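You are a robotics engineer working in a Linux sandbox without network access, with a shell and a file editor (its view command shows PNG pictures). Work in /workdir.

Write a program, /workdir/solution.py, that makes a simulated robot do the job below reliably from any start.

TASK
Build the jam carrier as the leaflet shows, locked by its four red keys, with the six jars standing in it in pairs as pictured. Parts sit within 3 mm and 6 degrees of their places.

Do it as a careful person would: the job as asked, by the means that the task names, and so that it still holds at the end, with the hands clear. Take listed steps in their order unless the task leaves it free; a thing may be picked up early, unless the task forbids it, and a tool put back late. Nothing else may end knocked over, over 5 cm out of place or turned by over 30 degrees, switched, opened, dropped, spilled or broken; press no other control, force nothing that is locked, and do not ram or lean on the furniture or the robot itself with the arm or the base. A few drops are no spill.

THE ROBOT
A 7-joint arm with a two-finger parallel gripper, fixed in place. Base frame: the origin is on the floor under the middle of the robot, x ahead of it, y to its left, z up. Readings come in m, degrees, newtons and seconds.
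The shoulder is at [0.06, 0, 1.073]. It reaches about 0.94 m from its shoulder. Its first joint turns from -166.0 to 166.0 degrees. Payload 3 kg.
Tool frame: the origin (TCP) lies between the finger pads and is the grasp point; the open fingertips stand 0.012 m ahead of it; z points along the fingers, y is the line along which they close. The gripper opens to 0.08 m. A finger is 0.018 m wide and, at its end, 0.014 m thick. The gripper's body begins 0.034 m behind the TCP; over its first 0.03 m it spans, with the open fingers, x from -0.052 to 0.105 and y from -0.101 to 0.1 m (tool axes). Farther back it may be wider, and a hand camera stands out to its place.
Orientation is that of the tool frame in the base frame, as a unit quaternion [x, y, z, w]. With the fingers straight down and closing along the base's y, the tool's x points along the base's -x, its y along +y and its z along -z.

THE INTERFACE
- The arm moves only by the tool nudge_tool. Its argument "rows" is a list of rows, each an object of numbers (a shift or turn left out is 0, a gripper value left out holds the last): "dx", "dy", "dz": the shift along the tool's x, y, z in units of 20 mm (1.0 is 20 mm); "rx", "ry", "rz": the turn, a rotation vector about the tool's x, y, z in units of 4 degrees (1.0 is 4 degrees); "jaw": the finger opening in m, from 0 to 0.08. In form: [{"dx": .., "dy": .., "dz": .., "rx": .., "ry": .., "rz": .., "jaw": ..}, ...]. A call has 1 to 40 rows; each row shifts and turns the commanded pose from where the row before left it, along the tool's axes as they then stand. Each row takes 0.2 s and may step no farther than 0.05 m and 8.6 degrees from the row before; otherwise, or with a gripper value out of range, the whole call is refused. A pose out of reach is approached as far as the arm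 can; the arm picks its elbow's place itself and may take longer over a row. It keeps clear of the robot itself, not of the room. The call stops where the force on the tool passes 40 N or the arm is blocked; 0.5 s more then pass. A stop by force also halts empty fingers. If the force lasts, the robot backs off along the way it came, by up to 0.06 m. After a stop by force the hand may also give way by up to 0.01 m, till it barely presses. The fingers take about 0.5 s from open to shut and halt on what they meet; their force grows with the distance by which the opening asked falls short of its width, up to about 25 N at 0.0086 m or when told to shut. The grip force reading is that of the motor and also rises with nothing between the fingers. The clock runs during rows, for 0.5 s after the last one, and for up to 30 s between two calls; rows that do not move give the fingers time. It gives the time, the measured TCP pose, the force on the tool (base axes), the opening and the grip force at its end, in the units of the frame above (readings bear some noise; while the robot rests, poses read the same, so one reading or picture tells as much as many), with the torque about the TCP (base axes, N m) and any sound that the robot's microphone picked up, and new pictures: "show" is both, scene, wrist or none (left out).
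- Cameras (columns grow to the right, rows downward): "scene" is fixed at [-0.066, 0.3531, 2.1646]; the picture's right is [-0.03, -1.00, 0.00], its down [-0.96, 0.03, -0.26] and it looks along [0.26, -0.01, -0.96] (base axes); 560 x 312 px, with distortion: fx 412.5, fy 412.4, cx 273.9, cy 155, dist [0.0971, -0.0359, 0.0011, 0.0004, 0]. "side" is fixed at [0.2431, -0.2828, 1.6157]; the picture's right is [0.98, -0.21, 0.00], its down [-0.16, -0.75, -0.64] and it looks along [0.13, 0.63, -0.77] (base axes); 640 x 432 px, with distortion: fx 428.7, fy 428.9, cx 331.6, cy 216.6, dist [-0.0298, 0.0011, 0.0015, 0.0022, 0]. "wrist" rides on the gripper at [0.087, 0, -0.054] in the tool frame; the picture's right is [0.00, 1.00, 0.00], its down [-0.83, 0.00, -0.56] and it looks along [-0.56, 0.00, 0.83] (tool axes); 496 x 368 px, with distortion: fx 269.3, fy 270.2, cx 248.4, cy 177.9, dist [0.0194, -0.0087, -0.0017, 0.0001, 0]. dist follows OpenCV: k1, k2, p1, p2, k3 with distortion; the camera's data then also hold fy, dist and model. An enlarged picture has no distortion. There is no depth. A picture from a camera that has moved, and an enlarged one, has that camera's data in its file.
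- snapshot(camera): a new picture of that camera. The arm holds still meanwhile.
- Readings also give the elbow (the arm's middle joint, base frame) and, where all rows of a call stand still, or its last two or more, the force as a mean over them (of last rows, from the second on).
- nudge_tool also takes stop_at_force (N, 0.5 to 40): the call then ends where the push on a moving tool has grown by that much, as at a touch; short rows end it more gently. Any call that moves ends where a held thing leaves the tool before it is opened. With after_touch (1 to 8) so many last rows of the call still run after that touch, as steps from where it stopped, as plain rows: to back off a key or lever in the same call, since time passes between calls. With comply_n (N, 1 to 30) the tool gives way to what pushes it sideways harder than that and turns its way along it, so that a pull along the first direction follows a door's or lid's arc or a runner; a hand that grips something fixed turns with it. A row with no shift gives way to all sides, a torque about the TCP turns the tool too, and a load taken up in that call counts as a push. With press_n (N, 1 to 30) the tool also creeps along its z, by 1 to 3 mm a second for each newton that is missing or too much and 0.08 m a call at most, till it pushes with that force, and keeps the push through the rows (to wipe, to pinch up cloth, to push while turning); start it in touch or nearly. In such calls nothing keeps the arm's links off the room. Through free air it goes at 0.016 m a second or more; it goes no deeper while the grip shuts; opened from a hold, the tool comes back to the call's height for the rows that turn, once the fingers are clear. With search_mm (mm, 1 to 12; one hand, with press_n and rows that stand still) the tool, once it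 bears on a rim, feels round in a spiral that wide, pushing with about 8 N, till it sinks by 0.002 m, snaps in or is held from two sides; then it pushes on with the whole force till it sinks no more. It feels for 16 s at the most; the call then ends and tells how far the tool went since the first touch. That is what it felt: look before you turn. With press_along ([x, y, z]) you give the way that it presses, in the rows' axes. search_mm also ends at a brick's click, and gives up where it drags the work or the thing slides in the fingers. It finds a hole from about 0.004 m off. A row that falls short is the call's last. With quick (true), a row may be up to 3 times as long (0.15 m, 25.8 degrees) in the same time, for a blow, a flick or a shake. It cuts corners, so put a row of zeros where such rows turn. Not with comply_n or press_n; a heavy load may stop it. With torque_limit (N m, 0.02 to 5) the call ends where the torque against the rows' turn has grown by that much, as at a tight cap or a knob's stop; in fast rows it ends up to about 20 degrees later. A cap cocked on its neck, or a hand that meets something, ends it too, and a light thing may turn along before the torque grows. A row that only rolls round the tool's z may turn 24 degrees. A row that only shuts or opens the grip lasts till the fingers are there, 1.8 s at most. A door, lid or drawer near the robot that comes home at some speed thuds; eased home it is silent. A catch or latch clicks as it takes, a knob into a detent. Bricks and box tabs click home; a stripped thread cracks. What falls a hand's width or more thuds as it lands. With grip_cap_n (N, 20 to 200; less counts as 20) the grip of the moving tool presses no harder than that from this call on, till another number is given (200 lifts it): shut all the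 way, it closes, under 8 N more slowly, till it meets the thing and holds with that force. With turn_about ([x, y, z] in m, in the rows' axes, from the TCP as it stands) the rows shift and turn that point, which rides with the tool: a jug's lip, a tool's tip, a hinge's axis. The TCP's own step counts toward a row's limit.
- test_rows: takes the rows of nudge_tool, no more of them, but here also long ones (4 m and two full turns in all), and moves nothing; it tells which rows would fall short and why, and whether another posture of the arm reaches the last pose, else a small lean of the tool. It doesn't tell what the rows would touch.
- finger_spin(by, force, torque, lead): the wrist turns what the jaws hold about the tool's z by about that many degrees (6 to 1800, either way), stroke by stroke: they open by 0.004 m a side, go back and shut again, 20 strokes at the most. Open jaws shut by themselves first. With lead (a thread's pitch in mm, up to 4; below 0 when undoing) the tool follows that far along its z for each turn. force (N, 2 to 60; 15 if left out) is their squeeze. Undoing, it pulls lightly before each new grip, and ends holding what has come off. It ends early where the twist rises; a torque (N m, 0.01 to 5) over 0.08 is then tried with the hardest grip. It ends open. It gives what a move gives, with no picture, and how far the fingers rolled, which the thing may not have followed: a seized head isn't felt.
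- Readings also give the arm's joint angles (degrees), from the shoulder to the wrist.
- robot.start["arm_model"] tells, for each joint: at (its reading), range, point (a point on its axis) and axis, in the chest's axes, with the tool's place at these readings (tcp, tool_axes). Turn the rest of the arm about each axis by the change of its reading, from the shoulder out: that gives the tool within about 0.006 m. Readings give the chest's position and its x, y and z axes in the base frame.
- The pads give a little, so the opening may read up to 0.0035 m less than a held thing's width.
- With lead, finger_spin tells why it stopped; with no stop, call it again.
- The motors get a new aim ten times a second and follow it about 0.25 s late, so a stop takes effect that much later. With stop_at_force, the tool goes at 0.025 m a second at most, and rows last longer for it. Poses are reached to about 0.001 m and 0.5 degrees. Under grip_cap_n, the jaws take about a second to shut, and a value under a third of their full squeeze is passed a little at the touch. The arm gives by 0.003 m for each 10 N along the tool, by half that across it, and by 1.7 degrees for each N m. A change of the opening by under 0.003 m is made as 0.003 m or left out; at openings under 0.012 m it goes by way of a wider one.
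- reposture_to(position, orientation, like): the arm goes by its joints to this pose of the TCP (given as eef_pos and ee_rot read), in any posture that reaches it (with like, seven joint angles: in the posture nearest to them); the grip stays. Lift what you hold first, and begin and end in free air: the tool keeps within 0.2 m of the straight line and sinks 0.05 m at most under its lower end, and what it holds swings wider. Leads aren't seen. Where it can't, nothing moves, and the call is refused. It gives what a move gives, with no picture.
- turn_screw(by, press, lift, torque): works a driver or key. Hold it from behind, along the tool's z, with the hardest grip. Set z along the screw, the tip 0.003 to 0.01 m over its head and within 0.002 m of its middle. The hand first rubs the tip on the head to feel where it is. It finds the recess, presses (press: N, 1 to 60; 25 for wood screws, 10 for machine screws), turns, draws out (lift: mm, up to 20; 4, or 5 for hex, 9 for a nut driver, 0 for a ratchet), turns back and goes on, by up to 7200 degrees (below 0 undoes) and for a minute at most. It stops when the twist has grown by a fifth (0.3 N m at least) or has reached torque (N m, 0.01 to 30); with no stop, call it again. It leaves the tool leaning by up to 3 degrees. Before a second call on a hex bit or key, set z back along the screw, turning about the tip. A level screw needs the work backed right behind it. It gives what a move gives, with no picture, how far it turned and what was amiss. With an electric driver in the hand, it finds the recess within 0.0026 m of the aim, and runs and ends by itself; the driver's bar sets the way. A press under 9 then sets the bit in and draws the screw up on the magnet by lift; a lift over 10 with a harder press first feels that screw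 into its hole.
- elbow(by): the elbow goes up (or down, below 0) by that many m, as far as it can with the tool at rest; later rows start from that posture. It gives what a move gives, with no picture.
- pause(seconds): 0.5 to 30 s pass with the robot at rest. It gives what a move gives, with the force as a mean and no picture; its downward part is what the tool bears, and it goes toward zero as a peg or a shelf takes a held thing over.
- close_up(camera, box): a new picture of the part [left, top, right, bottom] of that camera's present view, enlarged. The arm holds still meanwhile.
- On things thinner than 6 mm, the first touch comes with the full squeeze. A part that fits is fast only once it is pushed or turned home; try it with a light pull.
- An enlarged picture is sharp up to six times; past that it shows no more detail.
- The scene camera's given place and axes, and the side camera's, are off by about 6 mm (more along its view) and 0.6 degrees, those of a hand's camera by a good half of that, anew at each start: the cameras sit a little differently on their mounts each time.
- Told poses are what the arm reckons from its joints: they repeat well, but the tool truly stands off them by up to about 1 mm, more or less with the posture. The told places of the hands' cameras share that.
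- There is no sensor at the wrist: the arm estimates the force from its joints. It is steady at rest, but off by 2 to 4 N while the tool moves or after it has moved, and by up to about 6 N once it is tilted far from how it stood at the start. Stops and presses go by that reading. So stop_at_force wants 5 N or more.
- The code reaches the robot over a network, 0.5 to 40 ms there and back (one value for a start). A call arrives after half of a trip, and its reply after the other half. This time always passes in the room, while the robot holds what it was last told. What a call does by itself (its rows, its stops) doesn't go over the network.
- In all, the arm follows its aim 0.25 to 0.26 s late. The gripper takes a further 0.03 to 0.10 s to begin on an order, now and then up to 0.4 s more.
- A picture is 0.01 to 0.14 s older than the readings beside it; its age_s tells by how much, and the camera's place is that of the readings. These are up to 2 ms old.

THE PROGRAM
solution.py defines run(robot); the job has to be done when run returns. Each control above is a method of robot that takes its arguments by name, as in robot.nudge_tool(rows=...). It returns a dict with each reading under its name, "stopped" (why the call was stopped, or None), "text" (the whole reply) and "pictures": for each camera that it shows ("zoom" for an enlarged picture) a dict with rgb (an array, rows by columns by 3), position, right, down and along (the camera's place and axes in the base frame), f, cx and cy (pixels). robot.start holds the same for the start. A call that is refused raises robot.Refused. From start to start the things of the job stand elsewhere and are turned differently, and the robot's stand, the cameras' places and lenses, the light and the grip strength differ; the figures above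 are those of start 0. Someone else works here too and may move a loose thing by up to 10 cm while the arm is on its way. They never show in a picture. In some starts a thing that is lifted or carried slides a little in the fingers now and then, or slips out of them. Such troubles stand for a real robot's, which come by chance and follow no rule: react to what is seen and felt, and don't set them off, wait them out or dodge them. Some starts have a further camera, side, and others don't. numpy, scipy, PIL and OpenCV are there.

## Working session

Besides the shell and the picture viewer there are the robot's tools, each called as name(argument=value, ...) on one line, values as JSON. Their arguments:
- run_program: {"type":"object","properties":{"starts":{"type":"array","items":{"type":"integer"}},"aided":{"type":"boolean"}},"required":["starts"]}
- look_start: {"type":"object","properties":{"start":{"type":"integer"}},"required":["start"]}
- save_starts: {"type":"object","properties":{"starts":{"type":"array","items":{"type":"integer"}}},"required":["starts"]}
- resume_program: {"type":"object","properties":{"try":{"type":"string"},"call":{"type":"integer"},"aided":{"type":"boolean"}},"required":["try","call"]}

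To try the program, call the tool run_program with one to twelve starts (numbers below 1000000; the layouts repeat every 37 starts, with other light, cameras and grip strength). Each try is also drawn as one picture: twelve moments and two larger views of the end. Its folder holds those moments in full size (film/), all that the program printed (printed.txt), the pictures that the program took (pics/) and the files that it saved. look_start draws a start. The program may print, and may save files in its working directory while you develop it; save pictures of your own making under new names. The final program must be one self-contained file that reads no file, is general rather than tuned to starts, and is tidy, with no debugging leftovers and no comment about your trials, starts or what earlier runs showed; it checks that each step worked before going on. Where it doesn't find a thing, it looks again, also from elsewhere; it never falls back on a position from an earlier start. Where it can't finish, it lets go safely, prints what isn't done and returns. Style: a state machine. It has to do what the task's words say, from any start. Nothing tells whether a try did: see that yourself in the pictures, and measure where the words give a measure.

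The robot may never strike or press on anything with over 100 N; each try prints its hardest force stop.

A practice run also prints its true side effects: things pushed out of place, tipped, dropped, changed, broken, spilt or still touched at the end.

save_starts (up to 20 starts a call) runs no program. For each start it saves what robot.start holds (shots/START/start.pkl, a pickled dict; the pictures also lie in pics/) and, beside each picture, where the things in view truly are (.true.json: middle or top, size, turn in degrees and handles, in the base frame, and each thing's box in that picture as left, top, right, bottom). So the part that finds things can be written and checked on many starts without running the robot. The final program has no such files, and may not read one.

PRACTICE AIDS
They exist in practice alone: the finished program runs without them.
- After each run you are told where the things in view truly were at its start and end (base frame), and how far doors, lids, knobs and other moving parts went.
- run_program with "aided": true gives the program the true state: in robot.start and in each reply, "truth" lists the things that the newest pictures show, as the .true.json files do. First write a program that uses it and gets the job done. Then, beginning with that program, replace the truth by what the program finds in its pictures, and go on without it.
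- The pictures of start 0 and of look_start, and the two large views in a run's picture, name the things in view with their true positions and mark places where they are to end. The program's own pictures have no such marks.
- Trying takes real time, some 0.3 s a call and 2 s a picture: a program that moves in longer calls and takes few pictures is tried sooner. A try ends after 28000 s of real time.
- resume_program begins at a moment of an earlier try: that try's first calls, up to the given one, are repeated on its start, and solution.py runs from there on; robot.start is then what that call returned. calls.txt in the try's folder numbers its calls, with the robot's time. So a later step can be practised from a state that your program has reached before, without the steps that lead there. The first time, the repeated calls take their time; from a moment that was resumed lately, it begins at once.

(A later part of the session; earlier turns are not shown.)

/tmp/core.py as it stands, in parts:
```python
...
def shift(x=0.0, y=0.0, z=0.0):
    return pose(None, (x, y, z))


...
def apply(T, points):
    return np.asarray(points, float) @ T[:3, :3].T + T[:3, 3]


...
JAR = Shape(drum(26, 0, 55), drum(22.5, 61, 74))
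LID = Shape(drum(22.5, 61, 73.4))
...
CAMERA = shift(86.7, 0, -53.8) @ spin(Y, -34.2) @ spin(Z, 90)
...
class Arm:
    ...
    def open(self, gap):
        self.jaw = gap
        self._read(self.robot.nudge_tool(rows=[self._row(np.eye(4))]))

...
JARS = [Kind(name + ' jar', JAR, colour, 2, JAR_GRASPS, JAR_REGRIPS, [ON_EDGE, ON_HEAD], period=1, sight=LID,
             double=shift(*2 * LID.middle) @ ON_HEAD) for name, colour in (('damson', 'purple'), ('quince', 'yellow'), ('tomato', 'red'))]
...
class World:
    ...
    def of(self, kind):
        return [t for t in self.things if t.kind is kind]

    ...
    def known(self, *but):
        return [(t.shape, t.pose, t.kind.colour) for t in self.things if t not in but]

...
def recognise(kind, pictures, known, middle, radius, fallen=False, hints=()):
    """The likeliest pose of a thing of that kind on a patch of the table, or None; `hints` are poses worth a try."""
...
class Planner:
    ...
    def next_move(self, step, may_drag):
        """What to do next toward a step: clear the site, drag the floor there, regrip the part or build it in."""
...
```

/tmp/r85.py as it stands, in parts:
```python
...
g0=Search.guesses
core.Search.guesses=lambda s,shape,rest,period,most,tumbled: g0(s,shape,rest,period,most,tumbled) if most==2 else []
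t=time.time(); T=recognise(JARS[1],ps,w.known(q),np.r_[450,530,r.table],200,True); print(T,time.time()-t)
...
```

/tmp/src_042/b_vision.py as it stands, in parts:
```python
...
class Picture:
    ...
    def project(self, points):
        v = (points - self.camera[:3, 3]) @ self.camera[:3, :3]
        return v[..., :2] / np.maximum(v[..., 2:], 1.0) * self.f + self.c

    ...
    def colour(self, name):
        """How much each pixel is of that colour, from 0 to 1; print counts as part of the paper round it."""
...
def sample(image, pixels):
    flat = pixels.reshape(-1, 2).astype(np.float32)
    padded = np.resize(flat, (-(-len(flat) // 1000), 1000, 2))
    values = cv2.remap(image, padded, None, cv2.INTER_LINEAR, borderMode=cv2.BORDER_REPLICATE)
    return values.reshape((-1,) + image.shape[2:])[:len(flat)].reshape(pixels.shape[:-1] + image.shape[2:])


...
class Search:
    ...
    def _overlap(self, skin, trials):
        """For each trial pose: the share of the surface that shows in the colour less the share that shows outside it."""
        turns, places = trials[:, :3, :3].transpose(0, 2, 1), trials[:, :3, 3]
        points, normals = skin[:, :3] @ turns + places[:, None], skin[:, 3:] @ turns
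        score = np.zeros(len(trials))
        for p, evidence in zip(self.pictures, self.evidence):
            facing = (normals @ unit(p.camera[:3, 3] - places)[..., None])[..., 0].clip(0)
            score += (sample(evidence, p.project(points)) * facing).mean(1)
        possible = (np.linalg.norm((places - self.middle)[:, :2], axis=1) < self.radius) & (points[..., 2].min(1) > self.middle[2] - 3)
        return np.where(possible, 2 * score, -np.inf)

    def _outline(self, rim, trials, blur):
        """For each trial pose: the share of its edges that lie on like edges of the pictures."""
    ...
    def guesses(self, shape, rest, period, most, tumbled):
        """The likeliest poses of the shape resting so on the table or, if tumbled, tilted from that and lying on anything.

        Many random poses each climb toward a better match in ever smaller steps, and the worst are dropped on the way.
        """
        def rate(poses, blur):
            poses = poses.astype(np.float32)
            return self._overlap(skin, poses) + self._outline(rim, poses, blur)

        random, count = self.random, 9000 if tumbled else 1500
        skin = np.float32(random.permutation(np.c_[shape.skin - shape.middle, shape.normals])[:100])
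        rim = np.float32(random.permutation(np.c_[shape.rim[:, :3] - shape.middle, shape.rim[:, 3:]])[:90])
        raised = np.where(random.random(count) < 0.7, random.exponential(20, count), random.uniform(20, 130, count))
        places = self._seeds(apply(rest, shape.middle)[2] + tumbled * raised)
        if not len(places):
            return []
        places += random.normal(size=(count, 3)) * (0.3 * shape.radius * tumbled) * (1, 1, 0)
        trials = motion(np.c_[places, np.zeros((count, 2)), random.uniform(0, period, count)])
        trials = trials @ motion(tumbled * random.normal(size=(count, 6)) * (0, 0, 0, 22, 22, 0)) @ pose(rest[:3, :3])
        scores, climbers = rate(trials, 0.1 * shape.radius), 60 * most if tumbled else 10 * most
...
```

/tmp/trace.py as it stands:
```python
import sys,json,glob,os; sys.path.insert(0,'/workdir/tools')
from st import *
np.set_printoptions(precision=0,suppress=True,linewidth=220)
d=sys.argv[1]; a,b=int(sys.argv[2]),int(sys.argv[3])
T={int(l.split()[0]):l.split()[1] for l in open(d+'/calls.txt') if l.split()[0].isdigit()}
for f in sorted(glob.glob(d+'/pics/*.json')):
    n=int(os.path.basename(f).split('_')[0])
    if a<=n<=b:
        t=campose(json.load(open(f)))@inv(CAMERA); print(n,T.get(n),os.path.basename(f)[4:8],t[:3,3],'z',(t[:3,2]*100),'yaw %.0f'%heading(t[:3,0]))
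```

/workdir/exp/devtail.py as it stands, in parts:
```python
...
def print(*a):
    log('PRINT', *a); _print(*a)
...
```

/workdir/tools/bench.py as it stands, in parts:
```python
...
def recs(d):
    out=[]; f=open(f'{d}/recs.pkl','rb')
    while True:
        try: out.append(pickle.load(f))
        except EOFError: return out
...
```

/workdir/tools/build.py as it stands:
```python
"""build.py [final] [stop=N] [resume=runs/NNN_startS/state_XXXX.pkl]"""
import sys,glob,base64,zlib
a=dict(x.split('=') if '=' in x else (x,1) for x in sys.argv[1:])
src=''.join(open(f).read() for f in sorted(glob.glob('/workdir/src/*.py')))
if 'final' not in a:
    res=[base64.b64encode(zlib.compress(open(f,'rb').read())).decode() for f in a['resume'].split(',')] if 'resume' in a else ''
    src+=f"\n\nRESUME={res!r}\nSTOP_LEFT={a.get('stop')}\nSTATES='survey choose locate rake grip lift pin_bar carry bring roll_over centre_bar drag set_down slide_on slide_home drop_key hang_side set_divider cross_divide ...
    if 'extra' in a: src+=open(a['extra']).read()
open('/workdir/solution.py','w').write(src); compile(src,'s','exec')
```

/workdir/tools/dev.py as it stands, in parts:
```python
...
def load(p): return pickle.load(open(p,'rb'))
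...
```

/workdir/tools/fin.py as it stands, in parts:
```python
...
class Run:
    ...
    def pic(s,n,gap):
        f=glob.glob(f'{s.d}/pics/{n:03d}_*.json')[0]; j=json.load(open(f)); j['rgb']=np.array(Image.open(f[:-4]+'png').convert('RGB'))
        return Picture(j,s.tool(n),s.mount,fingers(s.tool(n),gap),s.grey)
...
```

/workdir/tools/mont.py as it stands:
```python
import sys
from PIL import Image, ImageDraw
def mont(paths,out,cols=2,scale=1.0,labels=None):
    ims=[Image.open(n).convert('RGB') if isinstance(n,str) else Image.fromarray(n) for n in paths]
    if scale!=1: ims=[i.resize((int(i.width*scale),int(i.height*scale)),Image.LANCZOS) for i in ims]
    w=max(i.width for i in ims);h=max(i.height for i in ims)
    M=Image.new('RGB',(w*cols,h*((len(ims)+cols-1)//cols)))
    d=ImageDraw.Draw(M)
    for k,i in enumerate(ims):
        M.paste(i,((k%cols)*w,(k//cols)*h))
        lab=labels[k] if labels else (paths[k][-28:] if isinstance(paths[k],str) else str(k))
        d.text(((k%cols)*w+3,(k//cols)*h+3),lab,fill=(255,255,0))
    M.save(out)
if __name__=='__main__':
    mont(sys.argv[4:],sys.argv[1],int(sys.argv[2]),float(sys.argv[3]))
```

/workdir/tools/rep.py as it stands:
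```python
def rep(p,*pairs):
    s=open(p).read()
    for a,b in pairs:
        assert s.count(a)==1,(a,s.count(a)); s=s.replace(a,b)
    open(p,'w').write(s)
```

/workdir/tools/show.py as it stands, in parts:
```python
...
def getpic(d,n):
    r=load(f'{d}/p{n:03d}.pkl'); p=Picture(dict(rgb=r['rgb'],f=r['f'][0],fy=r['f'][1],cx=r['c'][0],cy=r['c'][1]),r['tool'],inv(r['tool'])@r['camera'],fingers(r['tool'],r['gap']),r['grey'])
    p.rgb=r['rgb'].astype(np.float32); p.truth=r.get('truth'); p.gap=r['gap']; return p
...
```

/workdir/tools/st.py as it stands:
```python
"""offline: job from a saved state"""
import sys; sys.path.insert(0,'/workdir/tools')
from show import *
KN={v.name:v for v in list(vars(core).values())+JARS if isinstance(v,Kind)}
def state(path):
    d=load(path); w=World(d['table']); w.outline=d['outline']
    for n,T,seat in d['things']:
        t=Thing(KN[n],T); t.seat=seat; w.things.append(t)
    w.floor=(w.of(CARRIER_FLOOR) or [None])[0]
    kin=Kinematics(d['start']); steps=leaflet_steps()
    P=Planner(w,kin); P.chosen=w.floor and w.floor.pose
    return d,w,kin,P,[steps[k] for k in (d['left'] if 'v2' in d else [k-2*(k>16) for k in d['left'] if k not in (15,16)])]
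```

View /tmp/m.png

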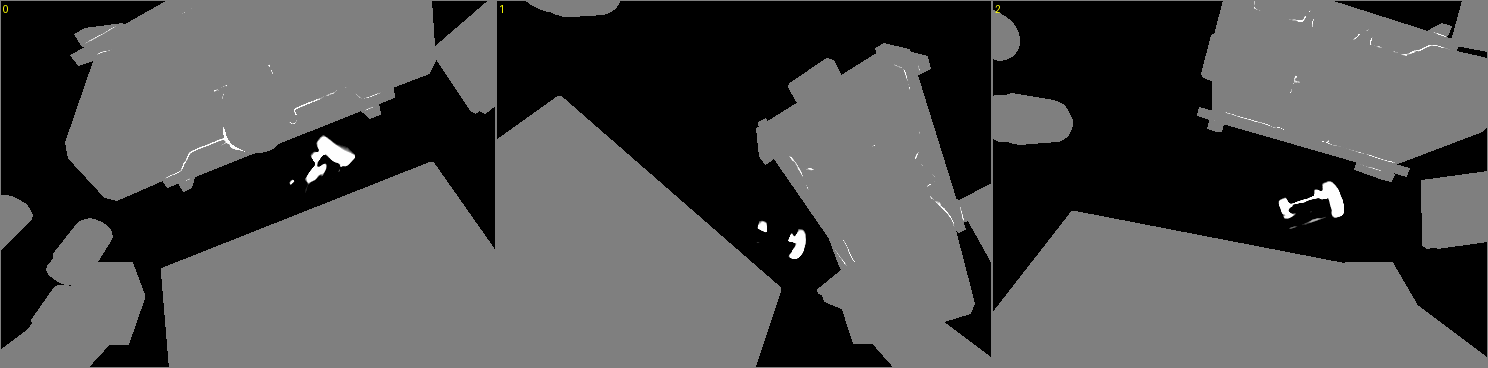

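```bash
cd /workdir; python - <<'E'
import sys; sys.path.insert(0,'tools')
from rep import rep
rep('src/b_vision.py',
('''        points, normals = skin[:, :3] @ turns + places[:, None], skin[:, 3:] @ turns
''','''        points, normals = skin[:, :3] @ turns + places[:, None], skin[:, 3:6] @ turns
'''),
('''            score += (sample(evidence, p.project(points)) * facing).mean(1)
''','''            score += (np.maximum(sample(evidence, p.project(points)), -skin[:, 6]) * facing).mean(1)
'''),
('''        """For each trial pose: the share of the surface that shows in the colour less the share that shows outside it."""
''','''        """For each trial pose: the share of the surface that shows in the colour less the share that shows outside it.

        The skin's points come with their normals and with how surely they have the colour.
        """
'''),
('''        Many random poses each climb toward a better match in ever smaller steps, and the worst are dropped on the way.
''','''        Many random poses each climb toward a better match in ever smaller steps, and the worst are dropped on the way.
        A jar that is not upright shows its label and glare, so only its lid is sure to have the colour.
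'''),
('''            return self._overlap(skin, poses) + self._outline(rim, poses, blur)
''','''            taken = (np.linalg.norm(poses[:, None, :3, 3] - twins, axis=2) < 0.8 * min(shape.high - shape.low)).any(1)
            return np.where(taken, -np.inf, self._overlap(skin, poses) + self._outline(rim, poses, blur))
'''),
('''        skin = np.float32(random.permutation(np.c_[shape.skin - shape.middle, shape.normals])[:100])
''','''        twins = np.reshape([apply(T, shape.middle) for other, T in self.known if other is shape], (-1, 3))
        glass = (shape is JAR and rest[2, 2] < 0.5) & (shape.skin[:, 2] < LID.low[2])
        skin = np.float32(random.permutation(np.c_[shape.skin - shape.middle, shape.normals, 1 - 0.8 * glass])[:100])
'''))
E
sed -i 's/if most==2 else \[\]/if most in (2,4,8) else []/' /tmp/r85.py; OMP_NUM_THREADS=1 python /tmp/r85.py | tail -n +7 | head -50; ls runs/*/recs.pkl | wc -l; ls tools
```

```text
tumbled False [380.2 480.8 776.4] axis [  0.   0. 100.] sup 0.27 fill 0.15 sunk 0.16 merit -0.34
tumbled False [377.9 480.8 776.8] axis [  0.  -0. 100.] sup 0.29 fill 0.13 sunk 0.13 merit -0.26
tumbled False [403.6 617.8 764.4] axis [-98.1  19.4  -0.1] sup 0.36 fill 0.69 sunk 0.00 merit 0.35
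tumbled False [404.7 613.2 765.4] axis [-95.4  29.8  -0.1] sup 0.67 fill 0.68 sunk 0.00 merit 0.66
tumbled False [387.9 617.4 776.7] axis [  -0.    0. -100.] sup 0.26 fill 0.28 sunk 0.00 merit 0.05
tumbled False [389.  616.7 776.7] axis [   0.     0.1 -100. ] sup 0.25 fill 0.27 sunk 0.00 merit 0.04
tumbled False [373.6 481.7 836.7] axis [   0.     0.1 -100. ] sup 0.22 fill 0.12 sunk 0.00 merit -0.07
tumbled False [374.9 482.6 836.7] axis [   0.     0.1 -100. ] sup 0.21 fill 0.13 sunk 0.00 merit -0.07
tumbled False [346.8 631.9 765.3] axis [ 95.4 -30.1   0.1] sup 0.33 fill 0.65 sunk 0.03 merit 0.24
tumbled False [347.2 633.  765.5] axis [ 94.8 -31.8   0.1] sup 0.32 fill 0.66 sunk 0.03 merit 0.24
tumbled False [384.5 622.1 716.2] axis [ -0.  -0. 100.] sup 0.21 fill 0.17 sunk 0.70 merit -1.45
tumbled False [389.5 620.7 715.8] axis [ -0.1  -0.  100. ] sup 0.25 fill 0.10 sunk 0.70 merit -1.45
tumbled False [318.7 558.5 776.5] axis [  0.   0. 100.] sup 0.21 fill 0.07 sunk 0.17 merit -0.44
tumbled False [315.8 564.7 776.3] axis [  0.   0. 100.] sup 0.28 fill 0.09 sunk 0.17 merit -0.36
tumbled False [319.3 559.5 776.3] axis [ -0.   0. 100.] sup 0.20 fill 0.08 sunk 0.19 merit -0.48
tumbled False [378.7 480.3 776.6] axis [ -0.   0. 100.] sup 0.26 fill 0.14 sunk 0.13 merit -0.29
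tumbled False [334.5 538.3 765.4] axis [-40.5  91.4  -0. ] sup 0.11 fill 0.08 sunk 0.47 merit -1.14
tumbled False [353.9 605.5 765.4] axis [-90.  -43.6  -0. ] sup 0.28 fill 0.15 sunk 0.14 merit -0.27
tumbled False [404.7 613.1 765.4] axis [-95.5  29.6  -0.1] sup 0.66 fill 0.68 sunk 0.00 merit 0.65
tumbled False [346.  607.2 765.7] axis [-66.8 -74.4  -0. ] sup 0.18 fill 0.14 sunk 0.17 merit -0.45
tumbled False [302.5 576.7 776.3] axis [  -0.   -0. -100.] sup 0.25 fill -0.01 sunk 0.29 merit -0.70
tumbled False [393.6 625.3 776.8] axis [  -0.1   -0.1 -100. ] sup 0.26 fill 0.24 sunk 0.00 merit 0.03
tumbled False [317.5 554.3 776.4] axis [  -0.    0. -100.] sup 0.24 fill 0.00 sunk 0.28 merit -0.67
tumbled False [320.6 566.  776.2] axis [  -0.   -0. -100.] sup 0.25 fill 0.02 sunk 0.31 merit -0.72
tumbled False [326.3 560.  836.8] axis [   0.    0. -100.] sup 0.29 fill 0.06 sunk 0.04 merit -0.11
tumbled False [325.  561.3 836.7] axis [   0.   -0. -100.] sup 0.24 fill 0.06 sunk 0.03 merit -0.14
tumbled False [326.5 559.9 837. ] axis [  -0.   -0. -100.] sup 0.28 fill 0.06 sunk 0.04 merit -0.12
tumbled False [374.8 482.4 836.9] axis [   0.1    0.1 -100. ] sup 0.24 fill 0.13 sunk 0.00 merit -0.05
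tumbled False [296.7 590.5 765.6] axis [ 31.2 -95.   -0. ] sup 0.18 fill -0.03 sunk 0.29 merit -0.76
tumbled False [304.2 570.8 765.5] axis [78.  62.6  0. ] sup 0.25 fill 0.20 sunk 0.31 merit -0.62
tumbled False [347.1 632.7 765.5] axis [ 94.9 -31.7   0.1] sup 0.33 fill 0.66 sunk 0.03 merit 0.24
tumbled False [309.4 565.3 765.4] axis [69.5 71.9 -0. ] sup 0.26 fill 0.17 sunk 0.32 merit -0.64
tumbled False [303.  578.3 716.1] axis [ -0.   0. 100.] sup 0.00 fill 0.00 sunk 0.72 merit -1.79
tumbled False [394.4 630.7 716.2] axis [  0.  -0. 100.] sup 0.26 fill 0.17 sunk 0.70 merit -1.40
tumbled False [314.6 560.  716.1] axis [ -0.   0. 100.] sup 0.00 fill -0.01 sunk 0.70 merit -1.75
tumbled False [319.1 559.8 716.1] axis [ -0.   0. 100.] sup 0.00 fill -0.00 sunk 0.70 merit -1.75
tumbled False [315.5 558.1 776.6] axis [  0.   0. 100.] sup 0.23 fill 0.07 sunk 0.15 merit -0.38
tumbled False [378.5 480.8 776.6] axis [  0.   0. 100.] sup 0.27 fill 0.13 sunk 0.13 merit -0.28
tumbled False [296.6 587.4 776.4] axis [ -0.  -0. 100.] sup 0.20 fill 0.01 sunk 0.26 merit -0.67
tumbled False [319.6 558.8 776.3] axis [  0.   0. 100.] sup 0.21 fill 0.09 sunk 0.19 merit -0.47
tumbled False [377.1 481.7 776.7] axis [ -0.  -0. 100.] sup 0.30 fill 0.13 sunk 0.12 merit -0.24
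tumbled False [285.4 597.5 776.2] axis [ -0.   0. 100.] sup 0.29 fill -0.02 sunk 0.21 merit -0.48
tumbled False [315.6 564.8 776.3] axis [  0.  -0. 100.] sup 0.27 fill 0.09 sunk 0.17 merit -0.37
tumbled False [380.1 480.  776.3] axis [  0.   0. 100.] sup 0.27 fill 0.14 sunk 0.13 merit -0.28
tumbled False [364.7 600.4 765.5] axis [90.6 42.3 -0. ] sup 0.24 fill 0.21 sunk 0.12 merit -0.24
tumbled False [404.8 613.2 765.5] axis [-95.4  29.9  -0. ] sup 0.66 fill 0.68 sunk 0.00 merit 0.65
tumbled False [401.2 633.8 765.4] axis [-96.2 -27.2  -0.1] sup 0.24 fill 0.49 sunk 0.00 merit 0.14
tumbled False [404.7 613.2 765.4] axis [-95.6  29.4  -0. ] sup 0.66 fill 0.68 sunk 0.00 merit 0.65
tumbled False [368.9 596.4 765.5] axis [58.8 80.9  0. ] sup 0.21 fill 0.39 sunk 0.10 merit -0.14
tumbled False [380.4 489.2 765.6] axis [-71.1  70.3  -0. ] sup 0.31 fill 0.01 sunk 0.48 merit -1.00
86
bench.py
brief.sh
build.py
chain.py
dev.py
fin.py
mont.py
plantest.py
platex.py
rect.py
rectest.py
rep.py
show.py
st.py
survtest.py
tr.sh
```

```bash
cd /workdir; cat tools/rectest.py tools/survtest.py; cat > /tmp/p85.py <<'E'
import sys; sys.path.insert(0,'/workdir/tools')
from fin import *
r=Run.__new__(Run); r.d='/workdir/runs/042_start85'; r.told=CAMERA; r.mount,r.grey,r.table=load('/tmp/m85.pkl')
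d,w,K,P,steps=state(r.d+'/state.pkl'); w.of(JARS[0])[0].pose=shift(726,142,r.table)
q=w.of(JARS[1])[1]
q.pose=recognise(JARS[1],[r.pic(n,80) for n in (530,532,534)],w.known(q),np.r_[450,530,r.table],200,True); print(q.middle,q.stance)
for k in range(4):
    t=time.time(); m=P.next_move(steps[0],False)
    if m is None: print('FAIL',time.time()-t); break
    print(m.method,m.thing.kind.name,m.width,m.hold.cost,m.hold.pick,m.entry[:3,3],m.entry[2,:3],time.time()-t)
    if m.step: break
    m.thing.pose=m.entry
E
OMP_NUM_THREADS=1 timeout 120 python /tmp/p85.py
```

```text
"""recognition of the survey pictures against the earlier result"""
import sys; sys.path.insert(0,'/workdir/tools')
from st import *
for s in eval(sys.argv[1]):
    w=world7(s); names=sorted(os.path.basename(f)[:-4] for f in glob.glob(f'runs/007_start{s}/*.pkl'))
    pics=[pic7(s,n) for n in names if n[0] in sys.argv[2] and n!='truth']; W=World(740); mid=w.floor.pose[:3,3]; out=[]; t=time.time()
    for kind in KINDS:
        for k in range(kind.count):
            T=recognise(kind,pics,W.known(),*((w.of(kind)[0].pose[:3,3],300) if kind is STANDING_LEAFLET else (mid,650)))
            if T is None: out.append(kind.name+' NONE'); continue
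            th=W.add(kind,T); e=min(np.linalg.norm(th.middle-o.middle) for o in w.of(kind))
            if e>2.5: out.append(f'{kind.name} {e:.0f}')
    print(s,len(pics),'%.0fs'%(time.time()-t),out,flush=True)
"""survtest.py PART OF [kinds]: the survey's recognition on the recorded pictures against the saved truth"""
import sys,json,re; sys.path.insert(0,'/workdir/tools')
from st import *
def truth(n):
    out={}
    for f in glob.glob(f'/workdir/shots/{n}/pics/*.true.json'):
        for t in json.load(open(f))['things']:
            if 'centre' in t: out[(t['name'],tuple(t['centre']))]=t
    return list(out.values())
def survey(d):
    s,w,kin,P,steps=state(sorted(glob.glob(d+'/state_0*.pkl'))[0])
    pics=[getpic(d,n) for n in range(1,9)]
    for p in pics: p.camera=p.tool@s['mount']; p.grey=s['grey']
    sc=s['cams']['scene']; eye,along=np.array(sc['position'])*1000,np.array(sc['along'])
    ahead=heading(eye+along*(740-eye[2])/along[2]-kin.shoulder); o=lambda r: np.r_[kin.shoulder[:2],w.table]+r*level(ahead)
    return w,pics,o
DIRS=[d for d in sorted(glob.glob('runs/0*')) if int(d[5:8])>=19 and os.path.exists(d+'/p008.pkl') and glob.glob(d+'/state_0*.pkl')]
if __name__=='__main__':
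    for d in DIRS[int(sys.argv[1])::int(sys.argv[2])] if sys.argv[1].isdigit() else sys.argv[1:]:
        w,pics,o=survey(d); tr=truth(int(d.split('start')[1])%37)
        W=World(w.table); out=[]; t=time.time(); errs=[]
        for kind in KINDS:
            for k in range(kind.count):
                T=recognise(kind,pics,W.known(),*((o(870),300) if kind is STANDING_LEAFLET else (o(600),650)))
                if T is None: out.append(kind.name+' NONE'); continue
                th=W.add(kind,T)
                if kind in (STANDING_LEAFLET,KEY_BLOCK):
                    e=np.linalg.norm(th.middle-w.of(kind)[0].middle)
                    if e>3: out.append(f'{kind.name} {e:.0f}')
        for x in tr:
            word=[k for k in ('floor','end','side','short','long','bar','key','damson','quince','tomato') if k in x['name'].split()]
            if not word: continue
            c=[t.middle for t in W.things if t.kind.name.split()[0]==word[0] and t.kind is not KEY_BLOCK]
            e=min([np.linalg.norm((m-np.array(x['centre'])*1000)[:2]) for m in c]+[999])
            if e>(7 if word[0]=='key' else 3.5): out.append(f'{word[0]} {e:.0f}')
        print(d,'%.0fs'%(time.time()-t),out,flush=True)
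[404.7 613.1 765.9] 1
set_down quince jar 74 16.276582943955475 Access(number=np.int64(2), back=0) [456.5 347.  765.5] [-0.9  0.3  0. ] 6.272577524185181
set_down quince jar 52 7.1371896654604825 Access(number=np.int64(17), back=0) [475.  265.  739.5] [0. 0. 1.] 5.879627466201782
stand_jar quince jar 45 0.96538251026756 Access(number=np.int64(33), back=0) [  0. -32.  24.] [0. 0. 1.] 1.96669602394104
```

```bash
cd /workdir; cat > /tmp/recs.py <<'E'
import sys; sys.path.insert(0,'/workdir/tools')
from st import *
t0=time.time(); n=bad=0
for f in sorted(glob.glob('runs/0[34]*/recs.pkl'))[::-1]:
    d=os.path.dirname(f); h=open(f,'rb'); R=[]
    while True:
        try: R.append(pickle.load(h))
        except EOFError: break
    R=[r for r in R if 'jar' in r['kind'] and (r['T'] is None or r['T'][2,2]<0.9)][:2]+[r for r in R if r['kind']=='key' and r['radius']>100][:1]
    for r in R:
        try: ps=[getpic(d,k) for k in r['pics']]
        except Exception as e: continue
        k=KN[r['kind']]; T=recognise(k,ps,[(getattr(core,s),P,c) for s,P,c in r['known']],r['middle'],r['radius'],True,r.get('hints',()))
        e=None if T is None or r['T'] is None else (round(np.linalg.norm(apply(T,k.shape.middle)-apply(r['T'],k.shape.middle)),1), round(T[:3,2]@r['T'][:3,2],2))
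        print(d[5:],r['kind'],r['pics'],'old',r['T'] is not None,'new',T is not None,e,flush=True)
        if time.time()-t0>140: sys.exit()
E
export OMP_NUM_THREADS=1; (timeout 160 python /tmp/recs.py > /tmp/recs.txt 2>&1 &); sleep 2; timeout 150 python tools/survtest.py 3 9; sleep 3; cat /tmp/recs.txt | sed 's/np.float64//g'
```

```text
runs/019_start17 49s []
runs/021_start4 55s []
032_start61 quince jar [137, 138, 139] old True new True ((0.1), (1.0))
032_start61 quince jar [140, 141] old True new True ((0.0), (1.0))
032_start59 key [64, 65, 66] old True new True ((0.0), (1.0))
032_start58 quince jar [161, 162, 163] old True new True ((14.7), (0.87))
032_start58 quince jar [164, 165] old True new True ((1.6), (1.0))
032_start58 key [70, 71, 72] old True new True ((0.0), (1.0))
032_start57 damson jar [170, 171] old True new True ((0.0), (1.0))
032_start57 damson jar [172, 173] old True new True ((0.3), (1.0))
```

```bash
cd /workdir; pkill -f recs.py; pkill -f survtest; python tools/build.py final && python -c "import runpy; runpy.run_path('solution.py')" && awk '{ if (length>m) m=length } END {print m}' solution.py; diff /tmp/solution_v4.py solution.py; md5sum solution.py; cp solution.py /tmp/solution_v5.py; rm -rf /tmp/src_043; cp -r src /tmp/src_043
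OMP_NUM_THREADS=1 timeout 40 python - <<'E'
import sys; sys.path.insert(0,'/workdir/tools')
from st import *
h=open('runs/032_start58/recs.pkl','rb')
while True:
    try: r=pickle.load(h)
    except EOFError: break
    if 'jar' in r['kind'] and r['T'] is not None: print(r['pics'],apply(r['T'],JAR.middle),r['T'][:3,2])
E
```

```text
138
583c583,586
<         """For each trial pose: the share of the surface that shows in the colour less the share that shows outside it."""
---
>         """For each trial pose: the share of the surface that shows in the colour less the share that shows outside it.
> 
>         The skin's points come with their normals and with how surely they have the colour.
>         """
585c588
<         points, normals = skin[:, :3] @ turns + places[:, None], skin[:, 3:] @ turns
---
>         points, normals = skin[:, :3] @ turns + places[:, None], skin[:, 3:6] @ turns
589c592
<             score += (sample(evidence, p.project(points)) * facing).mean(1)
---
>             score += (np.maximum(sample(evidence, p.project(points)), -skin[:, 6]) * facing).mean(1)
611a615
>         A jar that is not upright shows its label and glare, so only its lid is sure to have the colour.
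615c619,620
<             return self._overlap(skin, poses) + self._outline(rim, poses, blur)
---
>             taken = (np.linalg.norm(poses[:, None, :3, 3] - twins, axis=2) < 0.8 * min(shape.high - shape.low)).any(1)
>             return np.where(taken, -np.inf, self._overlap(skin, poses) + self._outline(rim, poses, blur))
618c623,625
<         skin = np.float32(random.permutation(np.c_[shape.skin - shape.middle, shape.normals])[:100])
---
>         twins = np.reshape([apply(T, shape.middle) for other, T in self.known if other is shape], (-1, 3))
>         glass = (shape is JAR and rest[2, 2] < 0.5) & (shape.skin[:, 2] < LID.low[2])
>         skin = np.float32(random.permutation(np.c_[shape.skin - shape.middle, shape.normals, 1 - 0.8 * glass])[:100])
9c27ca5ffd0b4bde342613271f851ea5  solution.py
[161, 162, 163] [428.29 404.2  805.65] [-0.38 -0.28  0.88]
[164, 165] [435.97 409.28 815.98] [-0.65 -0.48  0.58]
[177, 178, 179] [432.53 410.91 811.86] [-0.51 -0.52  0.68]
[180, 181] [434.78 410.61 816.53] [-0.62 -0.53  0.57]
[184, 185, 186] [434.59 411.25 816.79] [-0.62 -0.56  0.55]
[187, 188] [434.82 411.15 816.4 ] [-0.62 -0.54  0.57]
[191, 192, 193] [434.38 411.4  816.28] [-0.62 -0.56  0.54]
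[194, 195] [434.53 411.06 816.45] [-0.62 -0.54  0.57]
[198, 199, 200] [434.45 411.11 816.96] [-0.62 -0.57  0.54]
[201, 202] [435.26 411.03 816.09] [-0.63 -0.53  0.57]
[205, 206, 207] [433.55 411.06 814.36] [-0.56 -0.54  0.63]
[208, 209] [434.9  410.91 815.92] [-0.62 -0.54  0.57]
[212, 213, 214] [434.34 410.29 813.98] [-0.6  -0.5   0.62]
[215, 216] [435.23 411.25 815.81] [-0.62 -0.53  0.57]
[219, 220, 221] [434.72 411.14 816.15] [-0.62 -0.55  0.56]
[222, 223] [435.19 410.91 815.64] [-0.63 -0.53  0.57]
[226, 227, 228] [434.86 411.   816.34] [-0.62 -0.55  0.56]
[229, 230] [434.7  411.14 815.9 ] [-0.62 -0.54  0.58]
```

run_program(starts=[122,112,115,131,140])

```text
start 122: the program ran to its end; ended at 1548 s after 996 calls; force stops 0; side effects: none; picture: runs/043_start122/film.png
truly, at the start (base frame, m): carrier floor middle [0.284, 0.464, 0.752], turned -142.0 degrees; carrier end middle [0.197, 0.742, 0.827], turned -29.0 degrees; carrier side middle [0.015, 0.605, 0.771], turned -44.0 degrees; short divider middle [-0.092, 0.598, 0.766], turned -44.0 degrees; carrier end middle [0.221, 0.786, 0.827], turned -29.0 degrees; carrier side middle [0.043, 0.634, 0.771], turned -44.0 degrees; short divider middle [0.009, 0.498, 0.766], turned -44.0 degrees; long divider middle [-0.013, 0.577, 0.769], turned -44.0 degrees; handle bar middle [0.199, 0.306, 0.748], turned -47.0 degrees; wooden key middle [0.347, 0.159, 0.759], turned -76.0 degrees; wooden key middle [0.382, 0.121, 0.759], turned 110.0 degrees; wooden key middle [0.448, 0.196, 0.748], turned 68.0 degrees; wooden key middle [0.475, 0.105, 0.763], turned -46.0 degrees; damson jam jar middle [0.601, 0.342, 0.777], turned 0.0 degrees; damson jam jar middle [0.419, 0.28, 0.777],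 turned -50.0 degrees; quince jam jar middle [0.58, 0.096, 0.777], turned -68.0 degrees
truly, at the end (base frame, m): carrier floor middle [0.32, 0.499, 0.752], turned 128.0 degrees; carrier end middle [0.379, 0.424, 0.819], turned -142.0 degrees; carrier side middle [0.27, 0.459, 0.787], turned -52.0 degrees; short divider middle [0.339, 0.475, 0.782], turned 38.0 degrees; carrier end middle [0.261, 0.574, 0.819], turned -142.0 degrees; carrier side middle [0.37, 0.539, 0.787], turned 128.0 degrees; short divider middle [0.302, 0.523, 0.782], turned -141.0 degrees; long divider middle [0.32, 0.499, 0.779], turned 128.0 degrees; handle bar middle [0.32, 0.499, 0.875], turned -52.0 degrees; wooden key middle [0.388, 0.413, 0.882], turned -52.0 degrees; wooden key middle [0.252, 0.584, 0.763], turned -51.0 degrees; wooden key middle [0.388, 0.413, 0.763], turned -52.0 degrees; wooden key middle [0.252, 0.584, 0.882], turned 128.0 degrees; damson jam jar middle [0.384, 0.471, 0.801], turned 109.0 degrees; damson jam jar middle [0.334, 0.431, 0.801], turned -47.0 degrees; quince jam jar middle [0.345, 0.519, 0.801], turned -44.0 degrees

start 112: the program ran to its end; ended at 1530 s after 1017 calls; force stops 0; side effects: none; picture: runs/043_start112/film.png
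truly, at the start (base frame, m): carrier floor middle [0.364, 0.428, 0.752], turned -38.0 degrees; carrier end middle [0.329, 0.677, 0.827], turned -42.0 degrees; carrier side middle [0.13, 0.69, 0.771], turned -46.0 degrees; short divider middle [0.024, 0.685, 0.766], turned -46.0 degrees; carrier end middle [0.362, 0.715, 0.827], turned -42.0 degrees; carrier side middle [0.159, 0.717, 0.771], turned -46.0 degrees; short divider middle [0.122, 0.583, 0.766], turned -46.0 degrees; long divider middle [0.102, 0.662, 0.769], turned -46.0 degrees; handle bar middle [0.653, 0.523, 0.748], turned -51.0 degrees; wooden key middle [0.504, 0.215, 0.763], turned -50.0 degrees; wooden key middle [0.614, 0.233, 0.759], turned -150.0 degrees; wooden key middle [0.569, 0.139, 0.763], turned -50.0 degrees; wooden key middle [0.602, 0.1, 0.763], turned -50.0 degrees; damson jam jar middle [0.843, 0.406, 0.777], turned 149.0 degrees; damson jam jar middle [0.562, 0.478, 0.777], turned -145.0 degrees; quince jam jar middle [0.762, 0.252, 0.777], turned -162.0 degrees
truly, at the end (base frame, m): carrier floor middle [0.433, 0.428, 0.752], turned -37.0 degrees; carrier end middle [0.357, 0.486, 0.819], turned 53.0 degrees; carrier side middle [0.472, 0.479, 0.787], turned 143.0 degrees; short divider middle [0.409, 0.446, 0.782], turned 51.0 degrees; carrier end middle [0.509, 0.37, 0.819], turned -127.0 degrees; carrier side middle [0.394, 0.377, 0.787], turned -37.0 degrees; short divider middle [0.458, 0.409, 0.782], turned -128.0 degrees; long divider middle [0.433, 0.428, 0.779], turned 143.0 degrees; handle bar middle [0.433, 0.429, 0.875], turned -37.0 degrees; wooden key middle [0.346, 0.495, 0.882], turned -37.0 degrees; wooden key middle [0.346, 0.494, 0.763], turned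 143.0 degrees; wooden key middle [0.52, 0.362, 0.882], turned -37.0 degrees; wooden key middle [0.52, 0.361, 0.763], turned -37.0 degrees; damson jam jar middle [0.406, 0.491, 0.801], turned -75.0 degrees; damson jam jar middle [0.365, 0.441, 0.801], turned -36.0 degrees; quince jam jar middle [0.455, 0.453, 0.801], turned 103.0 degrees

start 115: the program ran to its end; ended at 1271 s after 914 calls; force stops 0; side effects: none; picture: runs/043_start115/film.png
truly, at the start (base frame, m): carrier floor middle [0.534, 0.508, 0.752], turned 133.0 degrees; carrier end middle [0.354, 0.66, 0.827], turned -45.0 degrees; carrier side middle [0.198, 0.614, 0.771], turned -50.0 degrees; short divider middle [0.092, 0.616, 0.766], turned -50.0 degrees; carrier end middle [0.39, 0.695, 0.827], turned -45.0 degrees; carrier side middle [0.229, 0.64, 0.771], turned -50.0 degrees; short divider middle [0.183, 0.508, 0.766], turned -50.0 degrees; long divider middle [0.168, 0.588, 0.769], turned -50.0 degrees; handle bar middle [0.409, 0.352, 0.748], turned -174.0 degrees; wooden key middle [0.467, 0.245, 0.759], turned -59.0 degrees; wooden key middle [0.51, 0.111, 0.759], turned 58.0 degrees; wooden key middle [0.514, 0.072, 0.759], turned -83.0 degrees; wooden key middle [0.687, 0.106, 0.759], turned -137.0 degrees; damson jam jar middle [0.723, 0.219, 0.777], turned -94.0 degrees; damson jam jar middle [0.574, 0.279, 0.777], turned -133.0 degrees; quince jam jar middle [0.696, 0.019, 0.777], turned -35.0 degrees
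truly, at the end (base frame, m): carrier floor middle [0.66, 0.361, 0.752], turned 124.0 degrees; carrier end middle [0.712, 0.281, 0.819], turned 34.0 degrees; carrier side middle [0.606, 0.325, 0.787], turned -57.0 degrees; short divider middle [0.676, 0.336, 0.782], turned 33.0 degrees; carrier end middle [0.607, 0.44, 0.819], turned -146.0 degrees; carrier side middle [0.713, 0.396, 0.787], turned -57.0 degrees; short divider middle [0.642, 0.386, 0.782], turned 34.0 degrees; long divider middle [0.659, 0.361, 0.779], turned 124.0 degrees; handle bar middle [0.66, 0.36, 0.875], turned 124.0 degrees; wooden key middle [0.72, 0.27, 0.882], turned -56.0 degrees; wooden key middle [0.72, 0.27, 0.763], turned -56.0 degrees; wooden key middle [0.599, 0.452, 0.763], turned -56.0 degrees; wooden key middle [0.6, 0.451, 0.882], turned -56.0 degrees; damson jam jar middle [0.72, 0.327, 0.801], turned 137.0 degrees; damson jam jar middle [0.667, 0.292, 0.801], turned -2.0 degrees; quince jam jar middle [0.632, 0.344, 0.801], turned -172.0 degrees

start 131: the program ran to its end; ended at 1034 s after 772 calls; force stops 0; side effects: none; picture: runs/043_start131/film.png
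truly, at the start (base frame, m): carrier floor middle [0.479, 0.516, 0.752], turned 62.0 degrees; carrier end middle [0.271, 0.739, 0.827], turned -43.0 degrees; carrier side middle [0.183, 0.641, 0.771], turned -47.0 degrees; short divider middle [0.076, 0.64, 0.766], turned -47.0 degrees; carrier end middle [0.305, 0.776, 0.827], turned -43.0 degrees; carrier side middle [0.213, 0.669, 0.771], turned -47.0 degrees; short divider middle [0.172, 0.535, 0.766], turned -47.0 degrees; long divider middle [0.154, 0.614, 0.769], turned -47.0 degrees; handle bar middle [0.36, 0.35, 0.748], turned 147.0 degrees; wooden key middle [0.522, 0.284, 0.759], turned 53.0 degrees; wooden key middle [0.497, 0.309, 0.759], turned 33.0 degrees; wooden key middle [0.665, 0.167, 0.759], turned 141.0 degrees; wooden key middle [0.749, 0.242, 0.759], turned -9.0 degrees; damson jam jar middle [0.79, 0.302, 0.777], turned -110.0 degrees; damson jam jar middle [0.585, 0.345, 0.777], turned -12.0 degrees; quince jam jar middle [0.77, 0.054, 0.777], turned 179.0 degrees
truly, at the end (base frame, m): carrier floor middle [0.579, 0.586, 0.752], turned -127.0 degrees; carrier end middle [0.635, 0.661, 0.82], turned 143.0 degrees; carrier side middle [0.629, 0.547, 0.787], turned 53.0 degrees; short divider middle [0.598, 0.611, 0.782], turned -38.0 degrees; carrier end middle [0.52, 0.508, 0.82], turned -37.0 degrees; carrier side middle [0.527, 0.624, 0.787], turned -127.0 degrees; short divider middle [0.56, 0.562, 0.782], turned 147.0 degrees; long divider middle [0.579, 0.586, 0.779], turned -127.0 degrees; handle bar middle [0.474, 0.456, 0.867], turned 48.0 degrees; wooden key middle [0.513, 0.499, 0.763], turned 53.0 degrees; wooden key middle [0.645, 0.673, 0.763], turned -127.0 degrees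; wooden key middle [0.665, 0.167, 0.759], turned 141.0 degrees; wooden key middle [0.749, 0.242, 0.759], turned -9.0 degrees; damson jam jar middle [0.642, 0.617, 0.801], turned -135.0 degrees; damson jam jar middle [0.592, 0.656, 0.801], turned 8.0 degrees; quince jam jar middle [0.604, 0.567, 0.801], turned 114.0 degrees
Stopped because the carrier is not where it was. Not done: key, key, bar

start 140: the program ran to its end; ended at 1110 s after 817 calls; force stops 0; side effects: none; picture: runs/043_start140/film.png
truly, at the start (base frame, m): carrier floor middle [0.295, 0.372, 0.752], turned 145.0 degrees; carrier end middle [0.27, 0.645, 0.827], turned -39.0 degrees; carrier side middle [0.084, 0.628, 0.771], turned -48.0 degrees; short divider middle [-0.023, 0.628, 0.766], turned -48.0 degrees; carrier end middle [0.301, 0.684, 0.827], turned -39.0 degrees; carrier side middle [0.114, 0.655, 0.771], turned -48.0 degrees; short divider middle [0.072, 0.522, 0.766], turned -48.0 degrees; long divider middle [0.054, 0.601, 0.769], turned -48.0 degrees; handle bar middle [0.527, 0.501, 0.748], turned 146.0 degrees; wooden key middle [0.466, 0.252, 0.759], turned 27.0 degrees; wooden key middle [0.525, 0.164, 0.759], turned -138.0 degrees; wooden key middle [0.503, 0.081, 0.763], turned -38.0 degrees; wooden key middle [0.556, 0.223, 0.759], turned 59.0 degrees; damson jam jar middle [0.669, 0.37, 0.777], turned -117.0 degrees; damson jam jar middle [0.531, 0.273, 0.777], turned -41.0 degrees; quince jam jar middle [0.829, 0.16, 0.777], turned 36.0 degrees
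truly, at the end (base frame, m): carrier floor middle [0.484, 0.459, 0.752], turned 155.0 degrees; carrier end middle [0.57, 0.418, 0.819], turned -115.0 degrees; carrier side middle [0.456, 0.401, 0.787], turned -25.0 degrees; short divider middle [0.511, 0.445, 0.782], turned 65.0 degrees; carrier end middle [0.398, 0.499, 0.82], turned -115.0 degrees; carrier side middle [0.511, 0.517, 0.787], turned 155.0 degrees; short divider middle [0.456, 0.471, 0.782], turned -115.0 degrees; long divider middle [0.484, 0.458, 0.779], turned 155.0 degrees; handle bar middle [0.484, 0.459, 0.876], turned -25.0 degrees; wooden key middle [0.385, 0.505, 0.763], turned 155.0 degrees; wooden key middle [0.583, 0.413, 0.882], turned 155.0 degrees; wooden key middle [0.583, 0.413, 0.763], turned -25.0 degrees; wooden key middle [0.386, 0.505, 0.883], turned 155.0 degrees; damson jam jar middle [0.527, 0.404, 0.801], turned -173.0 degrees; damson jam jar middle [0.552, 0.461, 0.801], turned -73.0 degrees; quince jam jar middle [0.47, 0.428, 0.801], turned -29.0 degrees
```

```bash
cd /workdir; OMP_NUM_THREADS=1 python /tmp/trace.py runs/043_start131 685 775 | cut -c1-100; ls runs/043_start131/pics/*.png | awk -F/ '{n=$4+0; if (n>=700) print}' | head -20 | xargs python tools/mont.py /tmp/m.png 5 0.75
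```

```text
686 909.0 wris [ 436.  506. 1008.] z [-20.  -4. -98.] yaw -169
688 910.9 wris [476. 433. 996.] z [  -0.    0. -100.] yaw -89
691 915.3 wris [378. 338. 856.] z [-26.  17. -95.] yaw -33
692 916.8 zoom [378. 338. 856.] z [-26.  17. -95.] yaw -33
694 918.7 wris [376. 340. 792.] z [-26.  16. -95.] yaw -33
699 925.0 wris [377. 340. 792.] z [-26.  17. -95.] yaw -33
715 962.5 wris [337. 664. 910.] z [ 24. -18. -95.] yaw 142
717 965.3 wris [336. 663. 885.] z [ 24. -18. -95.] yaw 142
721 970.3 wris [368. 640. 886.] z [ 24. -19. -95.] yaw 141
732 983.6 wris [440. 489. 987.] z [   1.   -1. -100.] yaw -174
735 988.6 wris [536. 398. 986.] z [   0.    1. -100.] yaw -94
744 999.1 wris [ 416.  487. 1021.] z [  -4.   -1. -100.] yaw -174
746 1002.0 wris [ 534.  374. 1022.] z [  -0.   -3. -100.] yaw -94
748 1005.0 wris [ 534.  492. 1049.] z [-29. -29. -91.] yaw -134
753 1009.9 wris [ 450.  477. 1001.] z [-28.  -3. -96.] yaw -172
755 1012.8 wris [487. 379. 984.] z [   0.   -3. -100.] yaw -91
757 1015.8 wris [ 487.  479. 1005.] z [-27. -30. -91.] yaw -132
760 1018.6 zoom [ 329.  437. 1091.] z [ 14.   2. -99.] yaw -172
762 1020.8 zoom [ 469.  311. 1091.] z [  0.  14. -99.] yaw -92
764 1023.5 wris [440. 490. 984.] z [  -4.   -0. -100.] yaw -174
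766 1025.5 wris [536. 398. 984.] z [  -0.   -3. -100.] yaw -94
768 1028.3 wris [ 539.  498. 1005.] z [-28. -29. -91.] yaw -134
772 1033.9 wris [464. 491. 945.] z [  -4.   -0. -100.] yaw -174
774 None wris [537. 421. 945.] z [  -0.   -4. -100.] yaw -94
```

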